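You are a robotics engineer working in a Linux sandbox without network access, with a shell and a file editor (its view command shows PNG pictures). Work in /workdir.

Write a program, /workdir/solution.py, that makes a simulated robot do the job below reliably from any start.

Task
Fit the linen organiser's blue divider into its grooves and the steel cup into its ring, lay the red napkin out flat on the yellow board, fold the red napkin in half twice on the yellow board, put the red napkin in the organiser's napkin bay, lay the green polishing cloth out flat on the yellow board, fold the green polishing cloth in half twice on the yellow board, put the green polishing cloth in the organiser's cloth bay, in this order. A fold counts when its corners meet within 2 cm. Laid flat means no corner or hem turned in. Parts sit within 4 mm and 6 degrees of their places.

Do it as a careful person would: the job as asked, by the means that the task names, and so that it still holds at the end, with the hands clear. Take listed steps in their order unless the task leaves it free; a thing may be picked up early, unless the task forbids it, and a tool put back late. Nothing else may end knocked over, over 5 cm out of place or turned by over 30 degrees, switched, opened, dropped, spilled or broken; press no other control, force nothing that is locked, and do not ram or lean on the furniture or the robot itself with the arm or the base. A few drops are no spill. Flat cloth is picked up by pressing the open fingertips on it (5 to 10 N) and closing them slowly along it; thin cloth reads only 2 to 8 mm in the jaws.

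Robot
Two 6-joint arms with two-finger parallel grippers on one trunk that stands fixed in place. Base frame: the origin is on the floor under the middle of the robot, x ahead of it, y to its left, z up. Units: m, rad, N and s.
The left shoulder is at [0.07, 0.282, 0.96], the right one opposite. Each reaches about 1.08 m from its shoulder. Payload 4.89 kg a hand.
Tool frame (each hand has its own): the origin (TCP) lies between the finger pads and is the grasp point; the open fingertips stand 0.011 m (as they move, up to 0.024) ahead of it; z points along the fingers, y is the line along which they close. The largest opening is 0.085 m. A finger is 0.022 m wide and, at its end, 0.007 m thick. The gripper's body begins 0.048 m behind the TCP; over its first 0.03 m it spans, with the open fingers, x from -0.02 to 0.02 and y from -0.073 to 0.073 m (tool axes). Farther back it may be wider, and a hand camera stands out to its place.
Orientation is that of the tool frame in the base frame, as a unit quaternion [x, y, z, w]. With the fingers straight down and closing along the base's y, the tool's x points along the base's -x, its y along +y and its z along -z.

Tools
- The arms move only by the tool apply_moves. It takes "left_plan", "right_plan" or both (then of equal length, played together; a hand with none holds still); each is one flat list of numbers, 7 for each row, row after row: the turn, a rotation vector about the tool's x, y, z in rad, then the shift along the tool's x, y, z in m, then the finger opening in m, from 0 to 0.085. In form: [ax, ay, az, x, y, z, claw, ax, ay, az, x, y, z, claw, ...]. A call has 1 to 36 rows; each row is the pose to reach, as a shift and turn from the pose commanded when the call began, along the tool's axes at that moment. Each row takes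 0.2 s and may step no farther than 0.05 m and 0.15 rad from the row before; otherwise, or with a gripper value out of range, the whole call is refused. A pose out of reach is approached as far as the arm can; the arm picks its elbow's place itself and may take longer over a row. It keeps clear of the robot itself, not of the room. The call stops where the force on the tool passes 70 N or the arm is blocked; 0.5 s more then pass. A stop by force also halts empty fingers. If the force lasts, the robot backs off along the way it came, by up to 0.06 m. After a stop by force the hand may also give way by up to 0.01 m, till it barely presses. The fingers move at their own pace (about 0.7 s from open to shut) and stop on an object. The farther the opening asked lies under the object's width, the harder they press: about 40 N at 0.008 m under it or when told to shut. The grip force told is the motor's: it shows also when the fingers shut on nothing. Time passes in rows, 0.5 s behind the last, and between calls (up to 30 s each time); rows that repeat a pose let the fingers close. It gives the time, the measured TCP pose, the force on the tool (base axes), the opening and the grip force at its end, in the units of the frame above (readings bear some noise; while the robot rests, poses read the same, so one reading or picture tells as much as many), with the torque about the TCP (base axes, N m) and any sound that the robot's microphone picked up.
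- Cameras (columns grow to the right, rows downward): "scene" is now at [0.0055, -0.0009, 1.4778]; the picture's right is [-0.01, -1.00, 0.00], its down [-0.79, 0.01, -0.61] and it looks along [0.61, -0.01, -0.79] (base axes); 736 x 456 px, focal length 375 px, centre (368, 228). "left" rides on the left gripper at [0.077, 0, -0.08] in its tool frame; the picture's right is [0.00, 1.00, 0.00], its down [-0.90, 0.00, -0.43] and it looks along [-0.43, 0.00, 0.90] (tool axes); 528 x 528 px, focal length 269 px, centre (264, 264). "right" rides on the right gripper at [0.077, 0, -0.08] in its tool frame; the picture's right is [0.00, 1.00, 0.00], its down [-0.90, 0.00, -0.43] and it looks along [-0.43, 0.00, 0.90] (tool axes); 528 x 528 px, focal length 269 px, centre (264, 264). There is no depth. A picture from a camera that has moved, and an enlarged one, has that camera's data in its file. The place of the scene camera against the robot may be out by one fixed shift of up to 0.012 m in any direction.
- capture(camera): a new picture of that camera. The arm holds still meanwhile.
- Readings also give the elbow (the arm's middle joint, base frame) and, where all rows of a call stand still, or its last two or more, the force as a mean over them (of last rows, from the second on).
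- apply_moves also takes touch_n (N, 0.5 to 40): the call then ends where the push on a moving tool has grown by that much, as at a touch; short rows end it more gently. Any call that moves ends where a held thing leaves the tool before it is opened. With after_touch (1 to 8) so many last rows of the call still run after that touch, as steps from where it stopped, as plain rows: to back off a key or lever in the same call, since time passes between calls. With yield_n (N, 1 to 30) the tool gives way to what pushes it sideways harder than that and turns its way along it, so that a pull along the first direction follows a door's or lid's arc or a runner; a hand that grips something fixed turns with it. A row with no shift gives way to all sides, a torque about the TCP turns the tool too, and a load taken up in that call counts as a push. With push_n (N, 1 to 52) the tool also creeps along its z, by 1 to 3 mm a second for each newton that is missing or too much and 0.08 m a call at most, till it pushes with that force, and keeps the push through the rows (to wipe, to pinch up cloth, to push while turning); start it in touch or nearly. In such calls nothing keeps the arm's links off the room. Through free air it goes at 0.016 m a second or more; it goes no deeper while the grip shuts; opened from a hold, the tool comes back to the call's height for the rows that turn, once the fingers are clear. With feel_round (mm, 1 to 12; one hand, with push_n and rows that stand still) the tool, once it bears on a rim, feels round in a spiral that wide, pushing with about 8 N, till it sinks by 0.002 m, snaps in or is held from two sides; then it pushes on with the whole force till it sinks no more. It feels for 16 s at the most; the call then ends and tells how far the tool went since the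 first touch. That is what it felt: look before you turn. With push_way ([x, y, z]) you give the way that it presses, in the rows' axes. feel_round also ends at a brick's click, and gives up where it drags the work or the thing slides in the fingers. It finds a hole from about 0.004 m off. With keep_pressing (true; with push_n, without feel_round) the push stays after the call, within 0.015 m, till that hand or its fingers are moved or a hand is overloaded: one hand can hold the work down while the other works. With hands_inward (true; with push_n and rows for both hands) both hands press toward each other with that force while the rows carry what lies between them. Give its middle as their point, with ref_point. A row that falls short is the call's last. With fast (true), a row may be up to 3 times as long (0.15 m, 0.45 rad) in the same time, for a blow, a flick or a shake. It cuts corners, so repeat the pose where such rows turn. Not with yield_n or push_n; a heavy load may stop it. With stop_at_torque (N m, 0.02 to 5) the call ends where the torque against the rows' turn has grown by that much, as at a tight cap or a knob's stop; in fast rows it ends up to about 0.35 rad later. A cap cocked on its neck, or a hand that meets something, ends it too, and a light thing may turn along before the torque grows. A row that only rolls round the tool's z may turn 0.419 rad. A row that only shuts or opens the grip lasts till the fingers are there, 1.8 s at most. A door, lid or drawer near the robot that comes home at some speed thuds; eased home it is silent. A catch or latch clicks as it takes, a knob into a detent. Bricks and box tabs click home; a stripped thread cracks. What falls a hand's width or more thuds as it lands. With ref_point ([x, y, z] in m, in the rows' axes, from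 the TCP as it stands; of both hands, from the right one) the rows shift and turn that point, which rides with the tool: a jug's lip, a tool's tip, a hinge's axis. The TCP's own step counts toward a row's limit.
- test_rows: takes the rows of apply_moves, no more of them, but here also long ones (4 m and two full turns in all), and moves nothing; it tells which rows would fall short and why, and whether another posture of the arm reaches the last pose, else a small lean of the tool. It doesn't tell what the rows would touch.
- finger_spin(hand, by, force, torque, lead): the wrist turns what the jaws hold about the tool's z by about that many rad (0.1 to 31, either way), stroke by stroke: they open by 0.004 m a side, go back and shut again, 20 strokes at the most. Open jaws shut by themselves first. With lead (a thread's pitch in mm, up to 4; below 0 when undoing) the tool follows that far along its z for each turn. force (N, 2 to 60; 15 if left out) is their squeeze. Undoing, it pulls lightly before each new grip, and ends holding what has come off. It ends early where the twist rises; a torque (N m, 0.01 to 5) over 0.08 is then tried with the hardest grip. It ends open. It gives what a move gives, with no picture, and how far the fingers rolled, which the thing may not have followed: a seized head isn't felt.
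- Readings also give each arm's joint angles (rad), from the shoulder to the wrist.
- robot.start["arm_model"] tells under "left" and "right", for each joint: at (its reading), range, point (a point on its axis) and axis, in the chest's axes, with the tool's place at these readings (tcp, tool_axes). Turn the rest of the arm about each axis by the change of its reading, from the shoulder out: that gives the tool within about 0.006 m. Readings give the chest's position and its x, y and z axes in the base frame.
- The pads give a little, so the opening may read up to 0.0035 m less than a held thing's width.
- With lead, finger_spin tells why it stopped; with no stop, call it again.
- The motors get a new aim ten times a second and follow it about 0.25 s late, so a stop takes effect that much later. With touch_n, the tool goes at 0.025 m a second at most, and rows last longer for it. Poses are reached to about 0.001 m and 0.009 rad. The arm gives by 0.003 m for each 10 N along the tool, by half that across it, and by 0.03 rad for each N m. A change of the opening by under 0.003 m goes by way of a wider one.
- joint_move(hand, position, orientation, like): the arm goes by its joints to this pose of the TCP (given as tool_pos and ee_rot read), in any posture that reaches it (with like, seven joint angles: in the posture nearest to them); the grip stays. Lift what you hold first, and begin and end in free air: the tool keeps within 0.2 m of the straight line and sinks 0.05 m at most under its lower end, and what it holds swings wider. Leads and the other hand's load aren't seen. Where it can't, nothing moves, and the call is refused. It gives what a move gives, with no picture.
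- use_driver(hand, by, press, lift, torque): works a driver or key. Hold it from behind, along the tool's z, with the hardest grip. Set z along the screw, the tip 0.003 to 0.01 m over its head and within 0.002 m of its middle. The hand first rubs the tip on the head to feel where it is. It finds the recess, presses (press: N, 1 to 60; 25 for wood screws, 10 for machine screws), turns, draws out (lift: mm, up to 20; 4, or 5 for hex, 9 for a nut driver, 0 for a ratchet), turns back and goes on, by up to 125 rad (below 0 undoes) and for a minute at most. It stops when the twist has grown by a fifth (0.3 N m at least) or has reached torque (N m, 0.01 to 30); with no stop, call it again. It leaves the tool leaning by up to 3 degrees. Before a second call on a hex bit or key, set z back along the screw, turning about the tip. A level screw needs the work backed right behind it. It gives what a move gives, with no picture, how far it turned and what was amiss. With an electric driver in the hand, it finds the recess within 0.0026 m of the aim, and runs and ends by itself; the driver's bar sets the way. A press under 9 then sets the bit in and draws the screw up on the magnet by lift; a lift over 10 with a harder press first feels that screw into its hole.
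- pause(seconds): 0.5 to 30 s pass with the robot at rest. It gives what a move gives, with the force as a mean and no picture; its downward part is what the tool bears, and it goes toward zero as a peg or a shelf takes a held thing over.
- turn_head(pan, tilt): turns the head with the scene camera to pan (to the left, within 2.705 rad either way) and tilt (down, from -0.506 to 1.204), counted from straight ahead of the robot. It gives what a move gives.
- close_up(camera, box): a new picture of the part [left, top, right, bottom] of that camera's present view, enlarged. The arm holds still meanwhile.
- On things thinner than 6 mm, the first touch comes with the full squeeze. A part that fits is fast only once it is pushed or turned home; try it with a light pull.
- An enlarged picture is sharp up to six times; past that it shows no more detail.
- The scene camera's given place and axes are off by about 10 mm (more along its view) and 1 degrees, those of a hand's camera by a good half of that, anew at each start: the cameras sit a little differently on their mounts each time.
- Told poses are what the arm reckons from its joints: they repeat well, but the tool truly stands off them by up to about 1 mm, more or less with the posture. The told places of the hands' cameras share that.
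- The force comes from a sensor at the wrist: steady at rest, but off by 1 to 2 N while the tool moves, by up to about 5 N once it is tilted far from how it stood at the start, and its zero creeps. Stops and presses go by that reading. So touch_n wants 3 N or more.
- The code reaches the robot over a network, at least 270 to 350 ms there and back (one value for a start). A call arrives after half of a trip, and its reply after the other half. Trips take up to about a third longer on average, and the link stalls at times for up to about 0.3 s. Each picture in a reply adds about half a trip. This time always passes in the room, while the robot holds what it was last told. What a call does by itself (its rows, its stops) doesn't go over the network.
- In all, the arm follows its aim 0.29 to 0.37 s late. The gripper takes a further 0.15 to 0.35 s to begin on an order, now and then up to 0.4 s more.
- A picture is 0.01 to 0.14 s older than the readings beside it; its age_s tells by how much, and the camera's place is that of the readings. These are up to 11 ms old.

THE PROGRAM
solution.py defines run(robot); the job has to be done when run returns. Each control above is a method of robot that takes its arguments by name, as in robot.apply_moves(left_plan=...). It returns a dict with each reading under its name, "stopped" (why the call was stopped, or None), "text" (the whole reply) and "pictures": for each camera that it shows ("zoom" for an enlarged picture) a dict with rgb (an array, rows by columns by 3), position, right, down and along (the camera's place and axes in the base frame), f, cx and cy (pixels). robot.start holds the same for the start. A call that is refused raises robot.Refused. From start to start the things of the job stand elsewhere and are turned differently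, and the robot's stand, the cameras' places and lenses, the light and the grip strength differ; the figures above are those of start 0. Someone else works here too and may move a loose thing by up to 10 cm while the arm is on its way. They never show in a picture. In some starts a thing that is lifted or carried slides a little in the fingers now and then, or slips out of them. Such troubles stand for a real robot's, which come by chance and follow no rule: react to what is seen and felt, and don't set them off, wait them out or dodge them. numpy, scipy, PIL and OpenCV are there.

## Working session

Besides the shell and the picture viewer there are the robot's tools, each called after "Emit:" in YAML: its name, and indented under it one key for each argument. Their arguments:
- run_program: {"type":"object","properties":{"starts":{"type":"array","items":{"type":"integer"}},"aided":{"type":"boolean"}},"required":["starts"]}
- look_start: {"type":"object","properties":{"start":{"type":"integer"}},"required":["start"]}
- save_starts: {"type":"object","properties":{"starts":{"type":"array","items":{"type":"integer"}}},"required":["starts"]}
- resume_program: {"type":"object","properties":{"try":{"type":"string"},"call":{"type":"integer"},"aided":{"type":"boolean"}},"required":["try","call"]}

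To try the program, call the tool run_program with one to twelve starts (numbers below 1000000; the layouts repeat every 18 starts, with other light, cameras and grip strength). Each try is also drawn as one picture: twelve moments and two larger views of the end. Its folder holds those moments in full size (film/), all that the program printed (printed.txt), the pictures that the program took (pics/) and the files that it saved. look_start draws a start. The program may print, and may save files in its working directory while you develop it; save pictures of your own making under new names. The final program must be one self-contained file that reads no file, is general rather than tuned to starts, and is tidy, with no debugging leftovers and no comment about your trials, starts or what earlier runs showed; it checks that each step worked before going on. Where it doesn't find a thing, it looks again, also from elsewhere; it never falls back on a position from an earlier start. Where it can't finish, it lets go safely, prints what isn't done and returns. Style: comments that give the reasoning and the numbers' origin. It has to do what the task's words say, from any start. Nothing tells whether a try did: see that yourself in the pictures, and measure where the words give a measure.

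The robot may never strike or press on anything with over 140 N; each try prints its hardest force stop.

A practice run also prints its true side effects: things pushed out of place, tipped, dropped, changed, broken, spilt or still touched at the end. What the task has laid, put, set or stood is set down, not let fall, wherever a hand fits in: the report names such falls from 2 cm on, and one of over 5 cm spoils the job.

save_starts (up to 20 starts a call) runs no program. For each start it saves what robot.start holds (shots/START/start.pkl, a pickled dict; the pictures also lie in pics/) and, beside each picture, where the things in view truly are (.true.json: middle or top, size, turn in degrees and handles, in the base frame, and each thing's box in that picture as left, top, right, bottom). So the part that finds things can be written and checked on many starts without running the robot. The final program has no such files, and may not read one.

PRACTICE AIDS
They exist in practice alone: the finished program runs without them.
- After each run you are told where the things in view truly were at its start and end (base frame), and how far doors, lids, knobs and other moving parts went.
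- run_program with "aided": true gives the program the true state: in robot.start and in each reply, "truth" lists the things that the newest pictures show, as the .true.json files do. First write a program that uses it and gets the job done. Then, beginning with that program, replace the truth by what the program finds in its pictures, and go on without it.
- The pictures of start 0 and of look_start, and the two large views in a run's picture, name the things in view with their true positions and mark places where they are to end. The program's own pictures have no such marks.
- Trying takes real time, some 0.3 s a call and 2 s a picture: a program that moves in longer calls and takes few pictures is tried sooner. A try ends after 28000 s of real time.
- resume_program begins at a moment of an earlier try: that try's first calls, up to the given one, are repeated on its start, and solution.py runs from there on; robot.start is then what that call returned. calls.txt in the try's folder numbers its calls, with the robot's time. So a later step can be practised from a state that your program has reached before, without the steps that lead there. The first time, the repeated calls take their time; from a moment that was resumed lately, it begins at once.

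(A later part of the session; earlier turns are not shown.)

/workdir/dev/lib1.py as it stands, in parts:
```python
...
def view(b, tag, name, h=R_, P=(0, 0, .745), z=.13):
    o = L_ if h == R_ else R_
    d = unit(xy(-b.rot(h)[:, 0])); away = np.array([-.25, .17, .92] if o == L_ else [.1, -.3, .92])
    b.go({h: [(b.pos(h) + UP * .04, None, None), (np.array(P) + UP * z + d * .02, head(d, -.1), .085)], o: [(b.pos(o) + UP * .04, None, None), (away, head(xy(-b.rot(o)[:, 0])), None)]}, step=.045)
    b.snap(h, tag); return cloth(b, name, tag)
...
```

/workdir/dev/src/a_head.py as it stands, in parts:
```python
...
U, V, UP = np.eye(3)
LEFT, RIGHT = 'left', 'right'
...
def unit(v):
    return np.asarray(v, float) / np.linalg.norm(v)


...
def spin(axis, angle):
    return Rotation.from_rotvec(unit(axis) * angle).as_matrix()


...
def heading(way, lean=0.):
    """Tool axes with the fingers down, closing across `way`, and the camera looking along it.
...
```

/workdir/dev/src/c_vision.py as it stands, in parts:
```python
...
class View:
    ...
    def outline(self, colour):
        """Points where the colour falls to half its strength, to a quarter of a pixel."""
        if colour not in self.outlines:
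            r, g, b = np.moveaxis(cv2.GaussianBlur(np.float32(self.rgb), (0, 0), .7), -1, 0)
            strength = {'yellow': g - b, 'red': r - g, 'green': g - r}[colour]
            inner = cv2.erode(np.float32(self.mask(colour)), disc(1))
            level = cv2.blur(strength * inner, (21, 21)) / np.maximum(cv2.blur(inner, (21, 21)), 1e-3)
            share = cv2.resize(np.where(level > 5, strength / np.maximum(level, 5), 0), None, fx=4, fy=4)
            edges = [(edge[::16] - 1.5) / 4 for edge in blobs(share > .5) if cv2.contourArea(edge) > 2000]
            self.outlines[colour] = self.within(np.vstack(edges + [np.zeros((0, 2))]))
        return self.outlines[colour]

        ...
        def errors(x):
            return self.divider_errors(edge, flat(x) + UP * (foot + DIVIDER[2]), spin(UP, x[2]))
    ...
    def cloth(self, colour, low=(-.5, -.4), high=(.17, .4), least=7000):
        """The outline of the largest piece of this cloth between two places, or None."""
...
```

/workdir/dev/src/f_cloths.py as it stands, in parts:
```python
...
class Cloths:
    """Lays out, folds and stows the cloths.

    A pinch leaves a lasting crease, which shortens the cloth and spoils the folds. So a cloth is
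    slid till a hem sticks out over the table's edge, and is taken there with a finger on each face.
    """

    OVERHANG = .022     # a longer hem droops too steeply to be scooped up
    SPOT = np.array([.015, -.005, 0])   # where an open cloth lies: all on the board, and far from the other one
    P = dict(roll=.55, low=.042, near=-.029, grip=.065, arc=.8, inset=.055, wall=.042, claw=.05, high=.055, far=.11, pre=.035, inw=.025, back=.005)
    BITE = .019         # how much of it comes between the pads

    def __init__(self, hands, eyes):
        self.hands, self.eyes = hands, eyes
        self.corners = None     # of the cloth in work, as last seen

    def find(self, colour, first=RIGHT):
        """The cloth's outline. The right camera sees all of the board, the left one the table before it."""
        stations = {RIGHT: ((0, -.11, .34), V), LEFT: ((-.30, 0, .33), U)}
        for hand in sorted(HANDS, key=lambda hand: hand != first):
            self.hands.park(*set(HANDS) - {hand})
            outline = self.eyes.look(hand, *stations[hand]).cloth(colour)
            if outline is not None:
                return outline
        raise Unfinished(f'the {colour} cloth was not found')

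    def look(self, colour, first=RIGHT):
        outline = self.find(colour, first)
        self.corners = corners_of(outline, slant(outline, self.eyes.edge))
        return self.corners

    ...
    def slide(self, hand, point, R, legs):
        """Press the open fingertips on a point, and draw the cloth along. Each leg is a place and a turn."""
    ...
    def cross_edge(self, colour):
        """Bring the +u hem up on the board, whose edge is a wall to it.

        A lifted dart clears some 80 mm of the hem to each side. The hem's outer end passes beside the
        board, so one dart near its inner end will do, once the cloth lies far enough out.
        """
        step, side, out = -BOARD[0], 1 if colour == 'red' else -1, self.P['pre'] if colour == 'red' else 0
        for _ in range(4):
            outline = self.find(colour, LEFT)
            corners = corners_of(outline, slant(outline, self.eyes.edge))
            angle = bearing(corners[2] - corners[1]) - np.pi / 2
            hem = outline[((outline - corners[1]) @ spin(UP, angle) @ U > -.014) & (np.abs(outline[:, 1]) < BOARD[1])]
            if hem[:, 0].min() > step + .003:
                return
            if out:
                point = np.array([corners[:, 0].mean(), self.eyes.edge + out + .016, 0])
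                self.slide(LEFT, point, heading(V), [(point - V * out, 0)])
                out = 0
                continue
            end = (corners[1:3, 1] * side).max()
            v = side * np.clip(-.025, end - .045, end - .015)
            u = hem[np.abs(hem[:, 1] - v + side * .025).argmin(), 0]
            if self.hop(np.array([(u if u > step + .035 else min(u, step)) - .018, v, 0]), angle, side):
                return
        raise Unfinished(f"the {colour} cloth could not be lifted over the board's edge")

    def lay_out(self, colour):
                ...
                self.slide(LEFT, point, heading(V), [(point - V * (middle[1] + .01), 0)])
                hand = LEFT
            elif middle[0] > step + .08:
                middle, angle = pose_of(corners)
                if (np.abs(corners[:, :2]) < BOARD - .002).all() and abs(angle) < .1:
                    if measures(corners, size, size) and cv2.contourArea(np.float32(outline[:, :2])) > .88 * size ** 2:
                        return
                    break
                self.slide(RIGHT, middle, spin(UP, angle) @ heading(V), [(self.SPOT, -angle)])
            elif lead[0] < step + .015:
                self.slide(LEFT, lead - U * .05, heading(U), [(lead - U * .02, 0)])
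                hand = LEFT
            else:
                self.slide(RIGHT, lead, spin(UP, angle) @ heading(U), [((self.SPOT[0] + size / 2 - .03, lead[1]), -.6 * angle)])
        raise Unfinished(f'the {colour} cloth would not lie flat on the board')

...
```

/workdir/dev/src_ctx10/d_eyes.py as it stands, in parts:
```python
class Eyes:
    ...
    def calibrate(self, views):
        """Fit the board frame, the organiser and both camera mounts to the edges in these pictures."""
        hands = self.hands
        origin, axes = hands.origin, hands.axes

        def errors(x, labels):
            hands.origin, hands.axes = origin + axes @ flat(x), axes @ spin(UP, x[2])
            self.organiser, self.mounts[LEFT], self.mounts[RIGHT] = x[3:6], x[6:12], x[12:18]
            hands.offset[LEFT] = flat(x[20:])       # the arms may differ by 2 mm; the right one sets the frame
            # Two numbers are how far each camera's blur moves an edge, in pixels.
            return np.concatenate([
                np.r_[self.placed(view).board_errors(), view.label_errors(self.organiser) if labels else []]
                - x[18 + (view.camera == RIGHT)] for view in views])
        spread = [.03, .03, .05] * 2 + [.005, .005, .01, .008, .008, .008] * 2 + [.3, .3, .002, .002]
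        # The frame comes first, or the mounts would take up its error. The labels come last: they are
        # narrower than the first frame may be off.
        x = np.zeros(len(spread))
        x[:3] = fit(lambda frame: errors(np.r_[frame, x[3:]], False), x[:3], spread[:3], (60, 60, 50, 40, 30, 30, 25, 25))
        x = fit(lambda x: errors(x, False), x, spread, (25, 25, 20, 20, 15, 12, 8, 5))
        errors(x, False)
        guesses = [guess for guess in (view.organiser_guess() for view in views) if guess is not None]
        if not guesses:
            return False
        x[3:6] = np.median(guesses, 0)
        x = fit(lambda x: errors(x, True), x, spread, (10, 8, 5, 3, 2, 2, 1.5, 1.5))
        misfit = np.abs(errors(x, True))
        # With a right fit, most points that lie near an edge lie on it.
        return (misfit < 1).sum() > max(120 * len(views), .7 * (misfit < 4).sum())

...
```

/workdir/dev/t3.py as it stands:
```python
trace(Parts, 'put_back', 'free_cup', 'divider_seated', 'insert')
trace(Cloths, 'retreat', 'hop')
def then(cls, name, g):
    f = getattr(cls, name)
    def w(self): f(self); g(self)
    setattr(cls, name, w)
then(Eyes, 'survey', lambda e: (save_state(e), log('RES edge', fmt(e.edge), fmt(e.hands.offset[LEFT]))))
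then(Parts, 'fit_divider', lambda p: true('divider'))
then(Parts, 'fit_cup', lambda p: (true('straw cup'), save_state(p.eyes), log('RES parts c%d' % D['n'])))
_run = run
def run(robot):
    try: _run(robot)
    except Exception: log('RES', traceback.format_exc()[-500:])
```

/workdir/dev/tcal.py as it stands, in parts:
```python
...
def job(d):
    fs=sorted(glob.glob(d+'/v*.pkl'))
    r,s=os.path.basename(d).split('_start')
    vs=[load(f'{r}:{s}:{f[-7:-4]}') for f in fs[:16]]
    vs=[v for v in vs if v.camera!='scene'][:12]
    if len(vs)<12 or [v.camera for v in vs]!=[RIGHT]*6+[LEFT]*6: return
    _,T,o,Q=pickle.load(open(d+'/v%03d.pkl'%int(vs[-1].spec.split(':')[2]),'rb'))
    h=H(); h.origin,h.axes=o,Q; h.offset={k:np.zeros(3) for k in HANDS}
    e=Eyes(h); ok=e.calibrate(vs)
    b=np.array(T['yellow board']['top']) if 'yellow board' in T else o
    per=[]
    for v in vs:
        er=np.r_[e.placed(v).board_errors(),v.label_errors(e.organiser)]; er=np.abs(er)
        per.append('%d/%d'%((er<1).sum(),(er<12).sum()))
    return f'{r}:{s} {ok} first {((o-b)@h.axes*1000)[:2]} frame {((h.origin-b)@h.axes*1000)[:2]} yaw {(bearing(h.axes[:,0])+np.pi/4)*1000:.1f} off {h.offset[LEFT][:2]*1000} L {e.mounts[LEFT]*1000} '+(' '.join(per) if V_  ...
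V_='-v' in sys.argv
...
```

View /tmp/m.png

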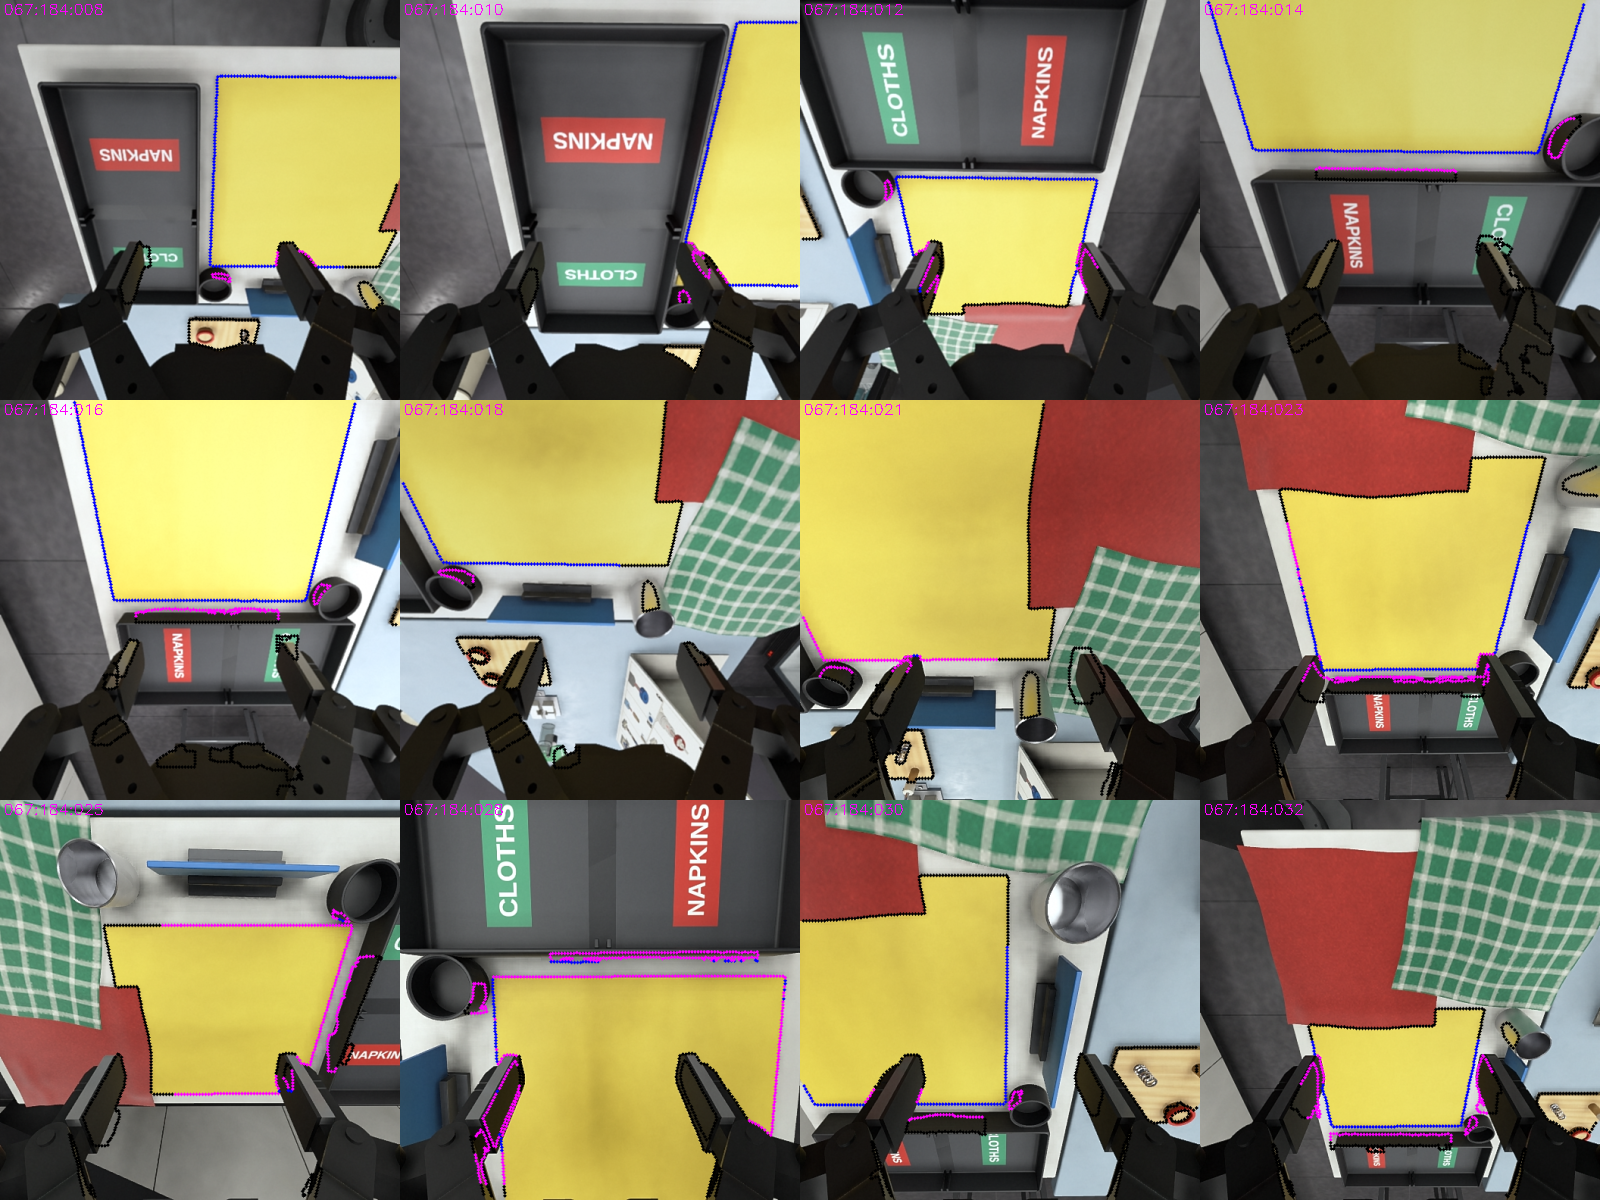

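```bash
cd /workdir; python3 - <<'E'
p='dev/src/c_vision.py'; s=open(p).read()
s=s.replace("""            share = cv2.resize(np.where(level > 5, strength / np.maximum(level, 5), 0), None, fx=4, fy=4)
""","""            # The board and the labels are some 100 strong; dark things that the board lights are under 25.
            share = cv2.resize(np.where(level > 30, strength / np.maximum(level, 30), 0), None, fx=4, fy=4)
"""); open(p,'w').write(s)
p='dev/src/d_eyes.py'; s=open(p).read()
s=s.replace("""        def errors(x, labels):
""","""        def errors(x, labels, views=views):
""").replace("""        misfit = np.abs(errors(x, True))
        # With a right fit, most points that lie near an edge lie on it.
        return (misfit < 1).sum() > max(120 * len(views), .7 * (misfit < 4).sum())""","""        # With a right fit, most points that lie near an edge lie on it, in every picture.
        misfits = [np.abs(errors(x, True, [view])) for view in views]
        return all((misfit < 1.5).sum() > max(20, .5 * (misfit < 10).sum()) for misfit in misfits)""")
open(p,'w').write(s)
E
sed -i 's/Pool(8)/Pool(2)/' dev/tcal.py
sed -i "s|per.append('%d/%d'%((er<1).sum(),(er<12).sum()))|per.append(((er<1.5).sum()/(er<10).sum(),(er<1.5).sum()))|; s|L {e.mounts\[LEFT\]\*1000} '+(' '.join(per) if V_ else '')|worst {np.min(per,0)[0]:.2f} {np.min(per,0)[1]}'|" dev/tcal.py
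time python3 dev/tcal.py '067_*' '062_*' '038_*' '048_*'
```

```text
067:180 True first [-19.4 -39.1] frame [0.5 0.3] yaw 0.8 off [ 2.2 -0.1] worst 0.72 56.0
067:182 True first [-13.9 -13.9] frame [0.8 0.1] yaw -0.3 off [ 1.6 -1.1] worst 0.75 56.0
067:184 True first [ -6.2 -11.2] frame [-0.7 -0.3] yaw 1.4 off [-1.5 -0.2] worst 0.79 68.0
067:185 True first [-23.5 -18.8] frame [-0.1 -0.6] yaw 0.6 off [-0.8 -1.2] worst 0.79 57.0
067:187 True first [-22.6  10.2] frame [-0.6  0.7] yaw -0.8 off [-0.5  1.7] worst 0.76 61.0
067:188 True first [-31.6  -6.4] frame [-0.3 -0.6] yaw 0.6 off [-2.5  0.2] worst 0.75 52.0
067:190 True first [-29.7   4.4] frame [0.3 0.9] yaw 0.7 off [-0.3  1. ] worst 0.76 56.0
067:192 True first [-24.4  14.9] frame [-0.5 -0.4] yaw 1.5 off [-0.9 -0.6] worst 0.80 62.0
067:193 True first [-10. -29.] frame [-0.1  1.1] yaw 0.3 off [1.2 0.8] worst 0.74 61.0
067:194 True first [-21.6  13.5] frame [-0.5  0.6] yaw 0.3 off [-1.5 -1. ] worst 0.81 68.0
067:195 True first [ -4.2 -14.5] frame [0.1 0.5] yaw 1.1 off [1.1 1. ] worst 0.72 64.0
067:196 True first [-18.6 -27.5] frame [ 0.1 -0.5] yaw 1.3 off [ 0.  -1.5] worst 0.80 52.0
062:163 True first [  1.3 -12.3] frame [ 1.6 -0.2] yaw 0.7 off [ 2.1 -1.5] worst 0.74 68.0
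062:164 True first [  6.6 -18.1] frame [ 0.2 -0.1] yaw -0.4 off [-0.3  0.8] worst 0.76 69.0
062:167 True first [-21.2  -2.8] frame [ 0.2 -0. ] yaw 0.5 off [ 1.5 -1.5] worst 0.75 63.0
062:168 True first [-2.4  6.2] frame [ 1.8 -0.2] yaw -0.6 off [ 2.  -0.3] worst 0.82 75.0
062:169 True first [ -7.8 -18.6] frame [-0.8 -1.3] yaw 1.4 off [-1.3 -1.9] worst 0.83 66.0
062:170 True first [-12.9   3.8] frame [ 1.5 -0.4] yaw -0.3 off [ 2.3 -0.4] worst 0.78 71.0
062:171 True first [ -0.3 -16.5] frame [1.  0.4] yaw 1.0 off [2.4 0.5] worst 0.76 67.0
062:173 True first [-7.7  0.2] frame [0.6 0.8] yaw -0.5 off [0.3 1.4] worst 0.80 65.0
062:176 True first [-1.1  9.2] frame [0.3 0.1] yaw 0.5 off [0.4 0.1] worst 0.81 73.0
062:177 True first [-13.6 -25. ] frame [-0.2  0.4] yaw -0.2 off [0.5 1. ] worst 0.73 53.0
062:178 True first [-32.9  -1.4] frame [ 0.3 -0.4] yaw 1.2 off [ 0.4 -1.9] worst 0.74 50.0
062:179 True first [-5.   5.9] frame [-0.4 -0.8] yaw 0.5 off [-1.2 -0.6] worst 0.80 72.0
038:126 True first [0.2 0.1] frame [0.1 0.1] yaw 1.3 off [-0.9 -0.3] worst 0.73 60.0
038:127 True first [ 0.3 -0.2] frame [ 0.4 -0.1] yaw 2.2 off [1.3 0.3] worst 0.78 66.0
038:128 True first [-0.1  0.1] frame [-0.1  0.3] yaw 1.4 off [-0.2  0.6] worst 0.78 63.0
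038:129 True first [ 0.4 -0.1] frame [ 0.3 -0.3] yaw 1.3 off [ 1.1 -1.8] worst 0.76 60.0
038:131 True first [0.6 0.3] frame [0.7 0.4] yaw 0.3 off [ 1.9 -0.8] worst 0.63 70.0
038:133 True first [0.1 0.3] frame [-0.   0.7] yaw 0.0 off [-0.6  1.3] worst 0.82 67.0
038:134 True first [ 0.9 -1.3] frame [ 1.  -1.2] yaw 0.6 off [ 2.1 -1.2] worst 0.74 59.0
038:135 True first [ 0.8 -0.1] frame [1.  0.4] yaw 0.6 off [1.2 1.5] worst 0.78 59.0
038:137 True first [0. 0.] frame [0.1 0.4] yaw 1.5 off [1.7 1.7] worst 0.74 68.0
038:138 True first [ 0.2 -0.8] frame [ 0.2 -1.2] yaw 0.3 off [-0.5 -1.5] worst 0.77 66.0
038:141 True first [ 0.3 -0.5] frame [ 0.4 -0.3] yaw 1.0 off [ 2.9 -1. ] worst 0.77 73.0
038:142 True first [0.7 0.2] frame [0.6 0. ] yaw 1.0 off [ 0.7 -2.8] worst 0.69 54.0
048:144 True first [1.2 1. ] frame [1.1 1.6] yaw 0.1 off [0.3 1.5] worst 0.79 62.0
048:147 True first [ 0.3 -0.2] frame [ 0.3 -0.5] yaw -0.2 off [ 0.2 -1.5] worst 0.78 60.0
048:149 True first [0.9 0. ] frame [1.1 0. ] yaw 0.5 off [ 2.2 -0.2] worst 0.73 61.0
048:152 True first [0.1 0.1] frame [-0.   0.7] yaw 1.9 off [-0.1  1.5] worst 0.77 67.0
048:154 True first [ 1.3 -0.6] frame [ 1.3 -0.6] yaw 0.1 off [ 2.1 -2.1] worst 0.73 58.0
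048:157 True first [-0.5 -0.6] frame [-0.5 -0.9] yaw 1.8 off [ 0.5 -1.4] worst 0.73 54.0
real	0m49.814s
user	1m22.305s
sys	0m12.559s
```

```bash
cd /workdir
python3 - <<'E'
p='dev/src/f_cloths.py'; s=open(p).read()
s=s.replace("""            outline = self.eyes.look(hand, *stations[hand]).cloth(colour)
""","""            self.view = self.eyes.look(hand, *stations[hand])
            outline = self.view.cloth(colour)
""")
s=s.replace("""        self.corners = None     # of the cloth in work, as last seen
""","""        self.view = None        # the last picture of the cloth in work
        self.corners = None     # its corners there
""")
s=s.replace("""            v = side * np.clip(-.025, end - .045, end - .015)
""","""            v = side * np.clip(-.025, end - .045, end - .015)
            green = self.view.cloth('green') if colour == 'red' else None
            if green is not None:       # it overlaps the red one, and must stay out of the pinch
                v = min(v, green[green[:, 0] > step - .05, 1].min(initial=1) - .012)
""")
s=s.replace("""                self.slide(RIGHT, middle, spin(UP, angle) @ heading(V), [(self.SPOT, -angle)])
""","""                if corners[:2, 1].min() < edge + .005:      # what hangs off the table is not seen
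                    middle = corners[2:].mean(0) - spin(UP, angle) @ V * size / 2
                lead = unit(self.SPOT - middle) * min(.08, 2 * np.linalg.norm(self.SPOT - middle))
                self.slide(RIGHT, middle + lead, spin(UP, angle) @ heading(V), [(self.SPOT + lead @ spin(UP, angle), -angle)])
""")
s=s.replace("pre=.035","pre=.03")
open(p,'w').write(s)
E
dev/mk.sh dbg.py hooks.py t3.py
```

```text
ok
```

Emit:
run_program:
  starts: [176,184,180,182,183,185,187,188,190,192,195,196]
  aided: true

```text
start 176: the program ran to its end; ended at 683 s after 260 calls; force stops 0; side effects: none; picture: runs/073_start176/film.png
truly, at the start (base frame, m): divider middle [0.866, 0.052, 0.773], turned -47.0 degrees; straw cup middle [0.788, 0.214, 0.775], turned -17.0 degrees; red napkin middle [0.467, 0.05, 0.738], its own corners [[0.296, 0.069, 0.71], [0.47, -0.106, 0.698], [0.638, 0.038, 0.747], [0.473, 0.224, 0.74]], 98% lying open; yellow board top [0.721, -0.081, 0.744], turned -45.0 degrees; organiser's napkin bay top [0.87, -0.3, 0.745], turned -45.0 degrees; green polishing cloth middle [0.609, 0.184, 0.741], its own corners [[0.419, 0.199, 0.738], [0.585, 0.0, 0.746], [0.789, 0.166, 0.741], [0.623, 0.366, 0.741]], 100% lying open; organiser's cloth bay top [0.993, -0.177, 0.745], turned -45.0 degrees
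truly, at the end (base frame, m): divider middle [0.932, -0.238, 0.772], turned -45.0 degrees; straw cup middle [0.952, -0.053, 0.78], turned -27.0 degrees; red napkin middle [0.864, -0.312, 0.75], its own corners [[0.781, -0.309, 0.747], [0.785, -0.304, 0.748], [0.784, -0.311, 0.749], [0.782, -0.318, 0.746]], 27% lying open; yellow board top [0.721, -0.081, 0.744], turned -45.0 degrees; organiser's napkin bay top [0.87, -0.3, 0.745], turned -45.0 degrees; green polishing cloth middle [0.72, -0.094, 0.752], its own corners [[0.693, -0.25, 0.745], [0.872, -0.067, 0.745], [0.772, 0.025, 0.745], [0.553, -0.097, 0.745]], 72% lying open; organiser's cloth bay top [0.993, -0.177, 0.745], turned -45.0 degrees; linen organiser middle [0.91, -0.217, 0.757], turned -45.0 degrees
Stopped: the green cloth would not lie flat on the board. Not done: lay out the green cloth, fold the green cloth, fold again the green cloth, put away the green cloth.

start 184: the program ran to its end; ended at 594 s after 232 calls; force stops 0; side effects: none; picture: runs/073_start184/film.png
truly, at the start (base frame, m): divider middle [0.794, 0.06, 0.773], turned -46.0 degrees; straw cup middle [0.697, 0.147, 0.775], turned 146.0 degrees; red napkin middle [0.44, 0.053, 0.741], its own corners [[0.257, 0.052, 0.741], [0.434, -0.124, 0.74], [0.614, 0.053, 0.745], [0.437, 0.228, 0.741]], 100% lying open; yellow board top [0.651, -0.081, 0.744], turned -45.0 degrees; organiser's napkin bay top [0.799, -0.3, 0.745], turned -45.0 degrees; green polishing cloth middle [0.549, 0.229, 0.739], its own corners [[0.387, 0.23, 0.69], [0.514, 0.048, 0.741], [0.727, 0.202, 0.741], [0.571, 0.402, 0.718]], 99% lying open; organiser's cloth bay top [0.922, -0.177, 0.745], turned -45.0 degrees; divider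 rest middle [0.794, 0.06, 0.75], turned -46.0 degrees
truly, at the end (base frame, m): divider middle [0.861, -0.239, 0.772], turned -45.0 degrees; straw cup middle [0.88, -0.054, 0.78], turned 131.0 degrees; red napkin middle [0.795, -0.312, 0.751], its own corners [[0.713, -0.303, 0.746], [0.714, -0.306, 0.747], [0.713, -0.312, 0.749], [0.714, -0.324, 0.746]], 27% lying open; yellow board top [0.651, -0.081, 0.744], turned -45.0 degrees; organiser's napkin bay top [0.799, -0.3, 0.745], turned -45.0 degrees; green polishing cloth middle [0.66, -0.084, 0.745], its own corners [[0.47, -0.085, 0.745], [0.657, -0.215, 0.745], [0.841, -0.087, 0.745], [0.658, 0.098, 0.745]], 100% lying open; organiser's cloth bay top [0.922, -0.177, 0.745], turned -45.0 degrees; linen organiser middle [0.84, -0.217, 0.757], turned -45.0 degrees
Stopped: the green cloth would not lie flat on the board. Not done: lay out the green cloth, fold the green cloth, fold again the green cloth, put away the green cloth.

start 180: the program ran to its end; ended at 679 s after 262 calls; force stops 0; side effects: none; picture: runs/073_start180/film.png
truly, at the start (base frame, m): divider middle [0.856, 0.049, 0.773], turned -47.0 degrees; straw cup middle [0.77, 0.16, 0.775], turned 129.0 degrees; red napkin middle [0.476, 0.061, 0.739], its own corners [[0.304, 0.094, 0.717], [0.448, -0.091, 0.698], [0.644, 0.02, 0.747], [0.512, 0.231, 0.741]], 100% lying open; yellow board top [0.721, -0.081, 0.744], turned -45.0 degrees; organiser's napkin bay top [0.87, -0.3, 0.745], turned -45.0 degrees; green polishing cloth middle [0.612, 0.219, 0.739], its own corners [[0.43, 0.203, 0.715], [0.611, 0.035, 0.745], [0.792, 0.225, 0.741], [0.616, 0.388, 0.709]], 100% lying open; organiser's cloth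 bay top [0.993, -0.177, 0.745], turned -45.0 degrees; measure leaflet middle [0.956, 0.459, 0.873], turned 45.0 degrees
truly, at the end (base frame, m): divider middle [0.932, -0.238, 0.772], turned -45.0 degrees; straw cup middle [0.953, -0.053, 0.78], turned 117.0 degrees; red napkin middle [0.867, -0.309, 0.75], its own corners [[0.787, -0.308, 0.746], [0.782, -0.303, 0.747], [0.784, -0.311, 0.755], [0.789, -0.318, 0.746]], 27% lying open; yellow board top [0.721, -0.081, 0.744], turned -45.0 degrees; organiser's napkin bay top [0.87, -0.3, 0.745], turned -45.0 degrees; green polishing cloth middle [0.732, -0.099, 0.745], its own corners [[0.542, -0.099, 0.745], [0.732, -0.238, 0.745], [0.913, -0.102, 0.745], [0.729, 0.083, 0.745]], 100% lying open; organiser's cloth bay top [0.993, -0.177, 0.745], turned -45.0 degrees; linen organiser middle [0.911, -0.217, 0.757], turned -45.0 degrees
Stopped: the green cloth would not lie flat on the board. Not done: lay out the green cloth, fold the green cloth, fold again the green cloth, put away the green cloth.

start 182: the program ran to its end; ended at 609 s after 239 calls; force stops 0; side effects: none; picture: runs/073_start182/film.png
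truly, at the start (base frame, m): divider middle [0.832, 0.082, 0.773], turned -40.0 degrees; straw cup middle [0.745, 0.177, 0.775], turned 142.0 degrees; red napkin middle [0.439, 0.084, 0.739], its own corners [[0.259, 0.099, 0.727], [0.435, -0.075, 0.702], [0.61, 0.069, 0.748], [0.449, 0.258, 0.741]], 100% lying open; yellow board top [0.686, -0.045, 0.744], turned -45.0 degrees; organiser's napkin bay top [0.834, -0.264, 0.745], turned -45.0 degrees; green polishing cloth middle [0.578, 0.249, 0.739], its own corners [[0.409, 0.26, 0.698], [0.542, 0.069, 0.741], [0.756, 0.22, 0.741], [0.603, 0.429, 0.732]], 100% lying open; organiser's cloth bay top [0.957, -0.141, 0.745], turned -45.0 degrees; measure leaflet middle [0.92, 0.494, 0.873], turned 45.0 degrees; divider rest middle [0.832, 0.082, 0.75], turned -40.0 degrees; valve spring middle [0.969, 0.134, 0.763], turned 135.0 degrees; linen organiser middle [0.875, -0.182, 0.757], turned -45.0 degrees
truly, at the end (base frame, m): divider middle [0.897, -0.203, 0.772], turned -45.0 degrees; straw cup middle [0.917, -0.018, 0.78], turned 132.0 degrees; red napkin middle [0.829, -0.274, 0.749], its own corners [[0.745, -0.27, 0.747], [0.746, -0.269, 0.747], [0.75, -0.277, 0.75], [0.749, -0.274, 0.746]], 27% lying open; yellow board top [0.686, -0.045, 0.744], turned -45.0 degrees; organiser's napkin bay top [0.834, -0.264, 0.745], turned -45.0 degrees; green polishing cloth middle [0.696, -0.048, 0.745], its own corners [[0.506, -0.043, 0.745], [0.694, -0.16, 0.745], [0.876, -0.059, 0.745], [0.701, 0.134, 0.745]], 100% lying open; organiser's cloth bay top [0.957, -0.141, 0.745], turned -45.0 degrees; linen organiser middle [0.875, -0.182, 0.757], turned -45.0 degrees
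Stopped: the green cloth would not lie flat on the board. Not done: lay out the green cloth, fold the green cloth, fold again the green cloth, put away the green cloth.

start 183: the program ran to its end; ended at 512 s after 200 calls; force stops 0; side effects: none; picture: runs/073_start183/film.png
truly, at the start (base frame, m): divider middle [0.796, 0.122, 0.773], turned -44.0 degrees; straw cup middle [0.684, 0.228, 0.775], turned 147.0 degrees; red napkin middle [0.421, 0.115, 0.74], its own corners [[0.251, 0.095, 0.709], [0.443, -0.061, 0.74], [0.592, 0.143, 0.746], [0.39, 0.287, 0.74]], 100% lying open; yellow board top [0.651, -0.01, 0.744], turned -45.0 degrees; organiser's napkin bay top [0.799, -0.229, 0.745], turned -45.0 degrees; green polishing cloth middle [0.553, 0.311, 0.738], its own corners [[0.377, 0.292, 0.707], [0.549, 0.128, 0.742], [0.733, 0.314, 0.741], [0.562, 0.476, 0.703]], 98% lying open; organiser's cloth bay top [0.922, -0.106, 0.745], turned -45.0 degrees; linen organiser middle [0.84, -0.147, 0.757], turned -45.0 degrees
truly, at the end (base frame, m): divider middle [0.861, -0.168, 0.772], turned -45.0 degrees; straw cup middle [0.879, 0.016, 0.78], turned 152.0 degrees; red napkin middle [0.587, 0.029, 0.748], its own corners [[0.554, 0.073, 0.745], [0.605, 0.141, 0.745], [0.596, 0.138, 0.749], [0.549, 0.064, 0.744]], 37% lying open; yellow board top [0.651, -0.01, 0.744], turned -45.0 degrees; organiser's napkin bay top [0.799, -0.23, 0.745], turned -45.0 degrees; green polishing cloth middle [0.579, 0.293, 0.741], its own corners [[0.391, 0.312, 0.733], [0.557, 0.116, 0.741], [0.758, 0.27, 0.741], [0.597, 0.472, 0.729]], 100% lying open; organiser's cloth bay top [0.922, -0.106, 0.745], turned -45.0 degrees; linen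 organiser middle [0.839, -0.147, 0.757], turned -45.0 degrees
Stopped: the red cloth's second fold is not true. Not done: fold again the red cloth, put away the red cloth, lay out the green cloth, fold the green cloth, fold again the green cloth, put away the green cloth.

start 185: the program ran to its end; ended at 785 s after 304 calls; force stops 0; side effects: none; picture: runs/073_start185/film.png
truly, at the start (base frame, m): divider middle [0.833, -0.058, 0.773], turned -44.0 degrees; straw cup middle [0.792, 0.057, 0.775], turned -61.0 degrees; red napkin middle [0.436, -0.057, 0.739], its own corners [[0.256, -0.037, 0.73], [0.433, -0.208, 0.694], [0.607, -0.079, 0.748], [0.452, 0.116, 0.741]], 100% lying open; yellow board top [0.686, -0.187, 0.744], turned -45.0 degrees; organiser's napkin bay top [0.834, -0.406, 0.745], turned -45.0 degrees; green polishing cloth middle [0.574, 0.106, 0.74], its own corners [[0.385, 0.086, 0.733], [0.585, -0.077, 0.747], [0.754, 0.123, 0.741], [0.567, 0.275, 0.708]], 100% lying open; organiser's cloth bay top [0.957, -0.283, 0.745], turned -45.0 degrees; linen organiser middle [0.875, -0.324, 0.757], turned -45.0 degrees
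truly, at the end (base frame, m): divider middle [0.896, -0.345, 0.772], turned -45.0 degrees; straw cup middle [0.917, -0.16, 0.78], turned -77.0 degrees; red napkin middle [0.83, -0.414, 0.75], its own corners [[0.748, -0.414, 0.746], [0.746, -0.413, 0.747], [0.747, -0.419, 0.75], [0.75, -0.421, 0.746]], 27% lying open; yellow board top [0.686, -0.187, 0.744], turned -45.0 degrees; organiser's napkin bay top [0.834, -0.406, 0.745], turned -45.0 degrees; green polishing cloth middle [0.951, -0.287, 0.752], its own corners [[0.867, -0.292, 0.747], [0.866, -0.28, 0.746], [0.866, -0.285, 0.748], [0.865, -0.306, 0.746]], 27% lying open; organiser's cloth bay top [0.958, -0.283, 0.745], turned -45.0 degrees; linen organiser middle [0.875, -0.324, 0.757], turned -45.0 degrees

start 187: the program ran to its end; ended at 660 s after 248 calls; force stops 0; side effects: none; picture: runs/073_start187/film.png
truly, at the start (base frame, m): divider middle [0.829, -0.052, 0.773], turned -42.0 degrees; straw cup middle [0.739, 0.035, 0.775], turned 137.0 degrees; red napkin middle [0.437, -0.04, 0.739], its own corners [[0.266, -0.015, 0.711], [0.409, -0.199, 0.705], [0.606, -0.074, 0.749], [0.467, 0.133, 0.741]], 100% lying open; yellow board top [0.686, -0.187, 0.744], turned -45.0 degrees; organiser's napkin bay top [0.834, -0.406, 0.745], turned -45.0 degrees; green polishing cloth middle [0.591, 0.119, 0.74], its own corners [[0.413, 0.13, 0.707], [0.561, -0.063, 0.742], [0.771, 0.095, 0.741], [0.61, 0.292, 0.717]], 100% lying open; organiser's cloth bay top [0.957, -0.283, 0.745], turned -45.0 degrees
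truly, at the end (base frame, m): divider middle [0.897, -0.344, 0.772], turned -45.0 degrees; straw cup middle [0.917, -0.158, 0.78], turned 127.0 degrees; red napkin middle [0.828, -0.417, 0.75], its own corners [[0.745, -0.418, 0.747], [0.744, -0.413, 0.747], [0.747, -0.421, 0.753], [0.75, -0.422, 0.746]], 27% lying open; yellow board top [0.686, -0.187, 0.744], turned -45.0 degrees; organiser's napkin bay top [0.835, -0.406, 0.745], turned -45.0 degrees; green polishing cloth middle [0.699, -0.188, 0.745], its own corners [[0.509, -0.195, 0.745], [0.715, -0.291, 0.745], [0.879, -0.187, 0.745], [0.692, -0.007, 0.745]], 100% lying open; organiser's cloth bay top [0.958, -0.283, 0.745], turned -45.0 degrees; linen organiser middle [0.875, -0.323, 0.757], turned -45.0 degrees
Stopped: the green cloth would not lie flat on the board. Not done: lay out the green cloth, fold the green cloth, fold again the green cloth, put away the green cloth.

start 188: the program ran to its end; ended at 910 s after 345 calls; force stops 0; side effects: none; picture: runs/073_start188/film.png
truly, at the start (base frame, m): divider middle [0.911, 0.092, 0.773], turned -51.0 degrees; straw cup middle [0.788, 0.189, 0.775], turned 136.0 degrees; red napkin middle [0.517, 0.116, 0.74], its own corners [[0.341, 0.119, 0.717], [0.5, -0.06, 0.739], [0.69, 0.106, 0.741], [0.527, 0.288, 0.729]], 100% lying open; yellow board top [0.757, -0.045, 0.744], turned -45.0 degrees; organiser's napkin bay top [0.905, -0.264, 0.745], turned -45.0 degrees; green polishing cloth middle [0.656, 0.266, 0.739], its own corners [[0.473, 0.259, 0.716], [0.647, 0.082, 0.742], [0.837, 0.263, 0.741], [0.666, 0.436, 0.71]], 100% lying open; organiser's cloth bay top [1.028, -0.141, 0.745], turned -45.0 degrees
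truly, at the end (base frame, m): divider middle [0.967, -0.203, 0.772], turned -45.0 degrees; straw cup middle [0.988, -0.018, 0.78], turned 125.0 degrees; red napkin middle [0.898, -0.27, 0.751], its own corners [[0.816, -0.269, 0.746], [0.82, -0.267, 0.748], [0.818, -0.289, 0.75], [0.817, -0.268, 0.746]], 28% lying open; yellow board top [0.757, -0.045, 0.744], turned -45.0 degrees; organiser's napkin bay top [0.905, -0.264, 0.745], turned -45.0 degrees; green polishing cloth middle [1.024, -0.147, 0.752], its own corners [[0.94, -0.146, 0.747], [0.939, -0.134, 0.747], [0.938, -0.14, 0.749], [0.935, -0.164, 0.746]], 27% lying open; organiser's cloth bay top [1.028, -0.141, 0.745], turned -45.0 degrees; linen organiser middle [0.946, -0.182, 0.757], turned -45.0 degrees

start 190: the program ran to its end; ended at 705 s after 270 calls; force stops 0; side effects: none; picture: runs/073_start190/film.png
truly, at the start (base frame, m): divider middle [0.873, 0.197, 0.773], turned -35.0 degrees; straw cup middle [0.781, 0.291, 0.775], turned 131.0 degrees; red napkin middle [0.486, 0.181, 0.74], its own corners [[0.324, 0.174, 0.699], [0.504, 0.006, 0.732], [0.657, 0.204, 0.747], [0.459, 0.354, 0.74]], 100% lying open; yellow board top [0.721, 0.061, 0.744], turned -45.0 degrees; organiser's napkin bay top [0.87, -0.158, 0.745], turned -45.0 degrees; green polishing cloth middle [0.616, 0.353, 0.74], its own corners [[0.426, 0.345, 0.734], [0.615, 0.169, 0.746], [0.797, 0.359, 0.741], [0.61, 0.532, 0.724]], 100% lying open; organiser's cloth bay top [0.993, -0.035, 0.745], turned -45.0 degrees; linen organiser middle [0.91, -0.076, 0.757], turned -45.0 degrees; divider rest middle [0.873, 0.197, 0.75], turned -35.0 degrees
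truly, at the end (base frame, m): divider middle [0.933, -0.098, 0.772], turned -45.0 degrees; straw cup middle [0.951, 0.086, 0.78], turned 141.0 degrees; red napkin middle [0.871, -0.172, 0.75], its own corners [[0.79, -0.158, 0.746], [0.788, -0.162, 0.747], [0.788, -0.178, 0.752], [0.791, -0.19, 0.746]], 28% lying open; yellow board top [0.721, 0.061, 0.744], turned -45.0 degrees; organiser's napkin bay top [0.87, -0.159, 0.745], turned -45.0 degrees; green polishing cloth middle [0.739, 0.053, 0.745], its own corners [[0.549, 0.036, 0.745], [0.753, -0.088, 0.745], [0.919, 0.065, 0.745], [0.721, 0.234, 0.745]], 100% lying open; organiser's cloth bay top [0.993, -0.036, 0.745], turned -45.0 degrees; linen organiser middle [0.911, -0.077, 0.757], turned -45.0 degrees
Stopped: the green cloth would not lie flat on the board. Not done: lay out the green cloth, fold the green cloth, fold again the green cloth, put away the green cloth.

start 192: the program ran to its end; ended at 873 s after 328 calls; force stops 0; side effects: none; picture: runs/073_start192/film.png
truly, at the start (base frame, m): divider middle [0.795, 0.131, 0.773], turned -45.0 degrees; straw cup middle [0.759, 0.242, 0.775], turned -103.0 degrees; red napkin middle [0.402, 0.125, 0.739], its own corners [[0.22, 0.147, 0.735], [0.391, -0.031, 0.699], [0.573, 0.101, 0.748], [0.421, 0.298, 0.741]], 100% lying open; yellow board top [0.651, -0.01, 0.744], turned -45.0 degrees; organiser's napkin bay top [0.799, -0.229, 0.745], turned -45.0 degrees; green polishing cloth middle [0.574, 0.277, 0.741], its own corners [[0.384, 0.278, 0.742], [0.566, 0.093, 0.749], [0.756, 0.274, 0.741], [0.573, 0.459, 0.736]], 100% lying open; organiser's cloth bay top [0.922, -0.106, 0.745], turned -45.0 degrees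; linen organiser middle [0.84, -0.147, 0.757], turned -45.0 degrees; divider rest middle [0.795, 0.131, 0.75], turned -45.0 degrees
truly, at the end (base frame, m): divider middle [0.861, -0.168, 0.772], turned -45.0 degrees; straw cup middle [0.882, 0.016, 0.78], turned -96.0 degrees; red napkin middle [0.798, -0.235, 0.75], its own corners [[0.719, -0.235, 0.747], [0.714, -0.227, 0.746], [0.715, -0.237, 0.753], [0.72, -0.245, 0.746]], 27% lying open; yellow board top [0.651, -0.01, 0.744], turned -45.0 degrees; organiser's napkin bay top [0.799, -0.23, 0.745], turned -45.0 degrees; green polishing cloth middle [0.917, -0.113, 0.75], its own corners [[0.83, -0.132, 0.748], [0.831, -0.112, 0.748], [0.831, -0.12, 0.749], [0.834, -0.126, 0.746]], 28% lying open; organiser's cloth bay top [0.923, -0.107, 0.745], turned -45.0 degrees; linen organiser middle [0.84, -0.147, 0.757], turned -45.0 degrees

start 195: the program ran to its end; ended at 829 s after 318 calls; force stops 0; side effects: none; picture: runs/073_start195/film.png
truly, at the start (base frame, m): divider middle [0.795, 0.131, 0.773], turned -45.0 degrees; straw cup middle [0.694, 0.227, 0.775], turned 135.0 degrees; red napkin middle [0.384, 0.131, 0.737], its own corners [[0.214, 0.138, 0.705], [0.395, -0.032, 0.708], [0.556, 0.133, 0.741], [0.382, 0.298, 0.719]], 96% lying open; yellow board top [0.651, -0.01, 0.744], turned -45.0 degrees; organiser's napkin bay top [0.799, -0.229, 0.745], turned -45.0 degrees; green polishing cloth middle [0.533, 0.282, 0.739], its own corners [[0.35, 0.28, 0.715], [0.519, 0.098, 0.742], [0.713, 0.275, 0.741], [0.541, 0.46, 0.722]], 100% lying open; organiser's cloth bay top [0.922, -0.106, 0.745], turned -45.0 degrees; linen organiser middle [0.84, -0.147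, 0.757], turned -45.0 degrees; divider rest middle [0.795, 0.131, 0.75], turned -45.0 degrees
truly, at the end (base frame, m): divider middle [0.863, -0.168, 0.772], turned -45.0 degrees; straw cup middle [0.88, 0.017, 0.78], turned 141.0 degrees; red napkin middle [0.794, -0.242, 0.751], its own corners [[0.715, -0.231, 0.746], [0.718, -0.231, 0.748], [0.716, -0.243, 0.749], [0.715, -0.234, 0.746]], 28% lying open; yellow board top [0.651, -0.01, 0.744], turned -45.0 degrees; organiser's napkin bay top [0.8, -0.229, 0.745], turned -45.0 degrees; green polishing cloth middle [0.919, -0.113, 0.75], its own corners [[0.829, -0.127, 0.747], [0.838, -0.104, 0.749], [0.836, -0.114, 0.75], [0.831, -0.12, 0.746]], 28% lying open; organiser's cloth bay top [0.923, -0.106, 0.745], turned -45.0 degrees; linen organiser middle [0.84, -0.147, 0.757], turned -45.0 degrees

start 196: the program ran to its end; ended at 835 s after 320 calls; force stops 0; side effects: none; picture: runs/073_start196/film.png
truly, at the start (base frame, m): divider middle [0.761, 0.025, 0.773], turned -43.0 degrees; straw cup middle [0.657, 0.113, 0.775], turned 131.0 degrees; red napkin middle [0.361, 0.035, 0.739], its own corners [[0.179, 0.032, 0.733], [0.358, -0.141, 0.731], [0.534, 0.035, 0.741], [0.358, 0.208, 0.73]], 100% lying open; yellow board top [0.615, -0.116, 0.744], turned -45.0 degrees; organiser's napkin bay top [0.764, -0.335, 0.745], turned -45.0 degrees; green polishing cloth middle [0.511, 0.171, 0.741], its own corners [[0.32, 0.162, 0.739], [0.511, -0.013, 0.747], [0.692, 0.177, 0.741], [0.503, 0.351, 0.73]], 100% lying open; organiser's cloth bay top [0.887, -0.212, 0.745], turned -45.0 degrees; linen organiser middle [0.804, -0.253, 0.757], turned -45.0 degrees; divider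 rest middle [0.761, 0.025, 0.75], turned -43.0 degrees
truly, at the end (base frame, m): divider middle [0.825, -0.274, 0.773], turned -45.0 degrees; straw cup middle [0.846, -0.088, 0.78], turned 118.0 degrees; red napkin middle [0.761, -0.344, 0.751], its own corners [[0.68, -0.339, 0.746], [0.677, -0.337, 0.747], [0.675, -0.349, 0.75], [0.683, -0.355, 0.746]], 28% lying open; yellow board top [0.615, -0.116, 0.744], turned -45.0 degrees; organiser's napkin bay top [0.764, -0.335, 0.745], turned -45.0 degrees; green polishing cloth middle [0.839, -0.19, 0.767], its own corners [[0.792, -0.111, 0.745], [0.827, -0.184, 0.783], [0.827, -0.204, 0.784], [0.804, -0.121, 0.755]], 25% lying open; linen organiser middle [0.804, -0.253, 0.757], turned -45.0 degrees
Stopped: the green cloth does not lie folded in its bay. Not done: put away the green cloth.
```

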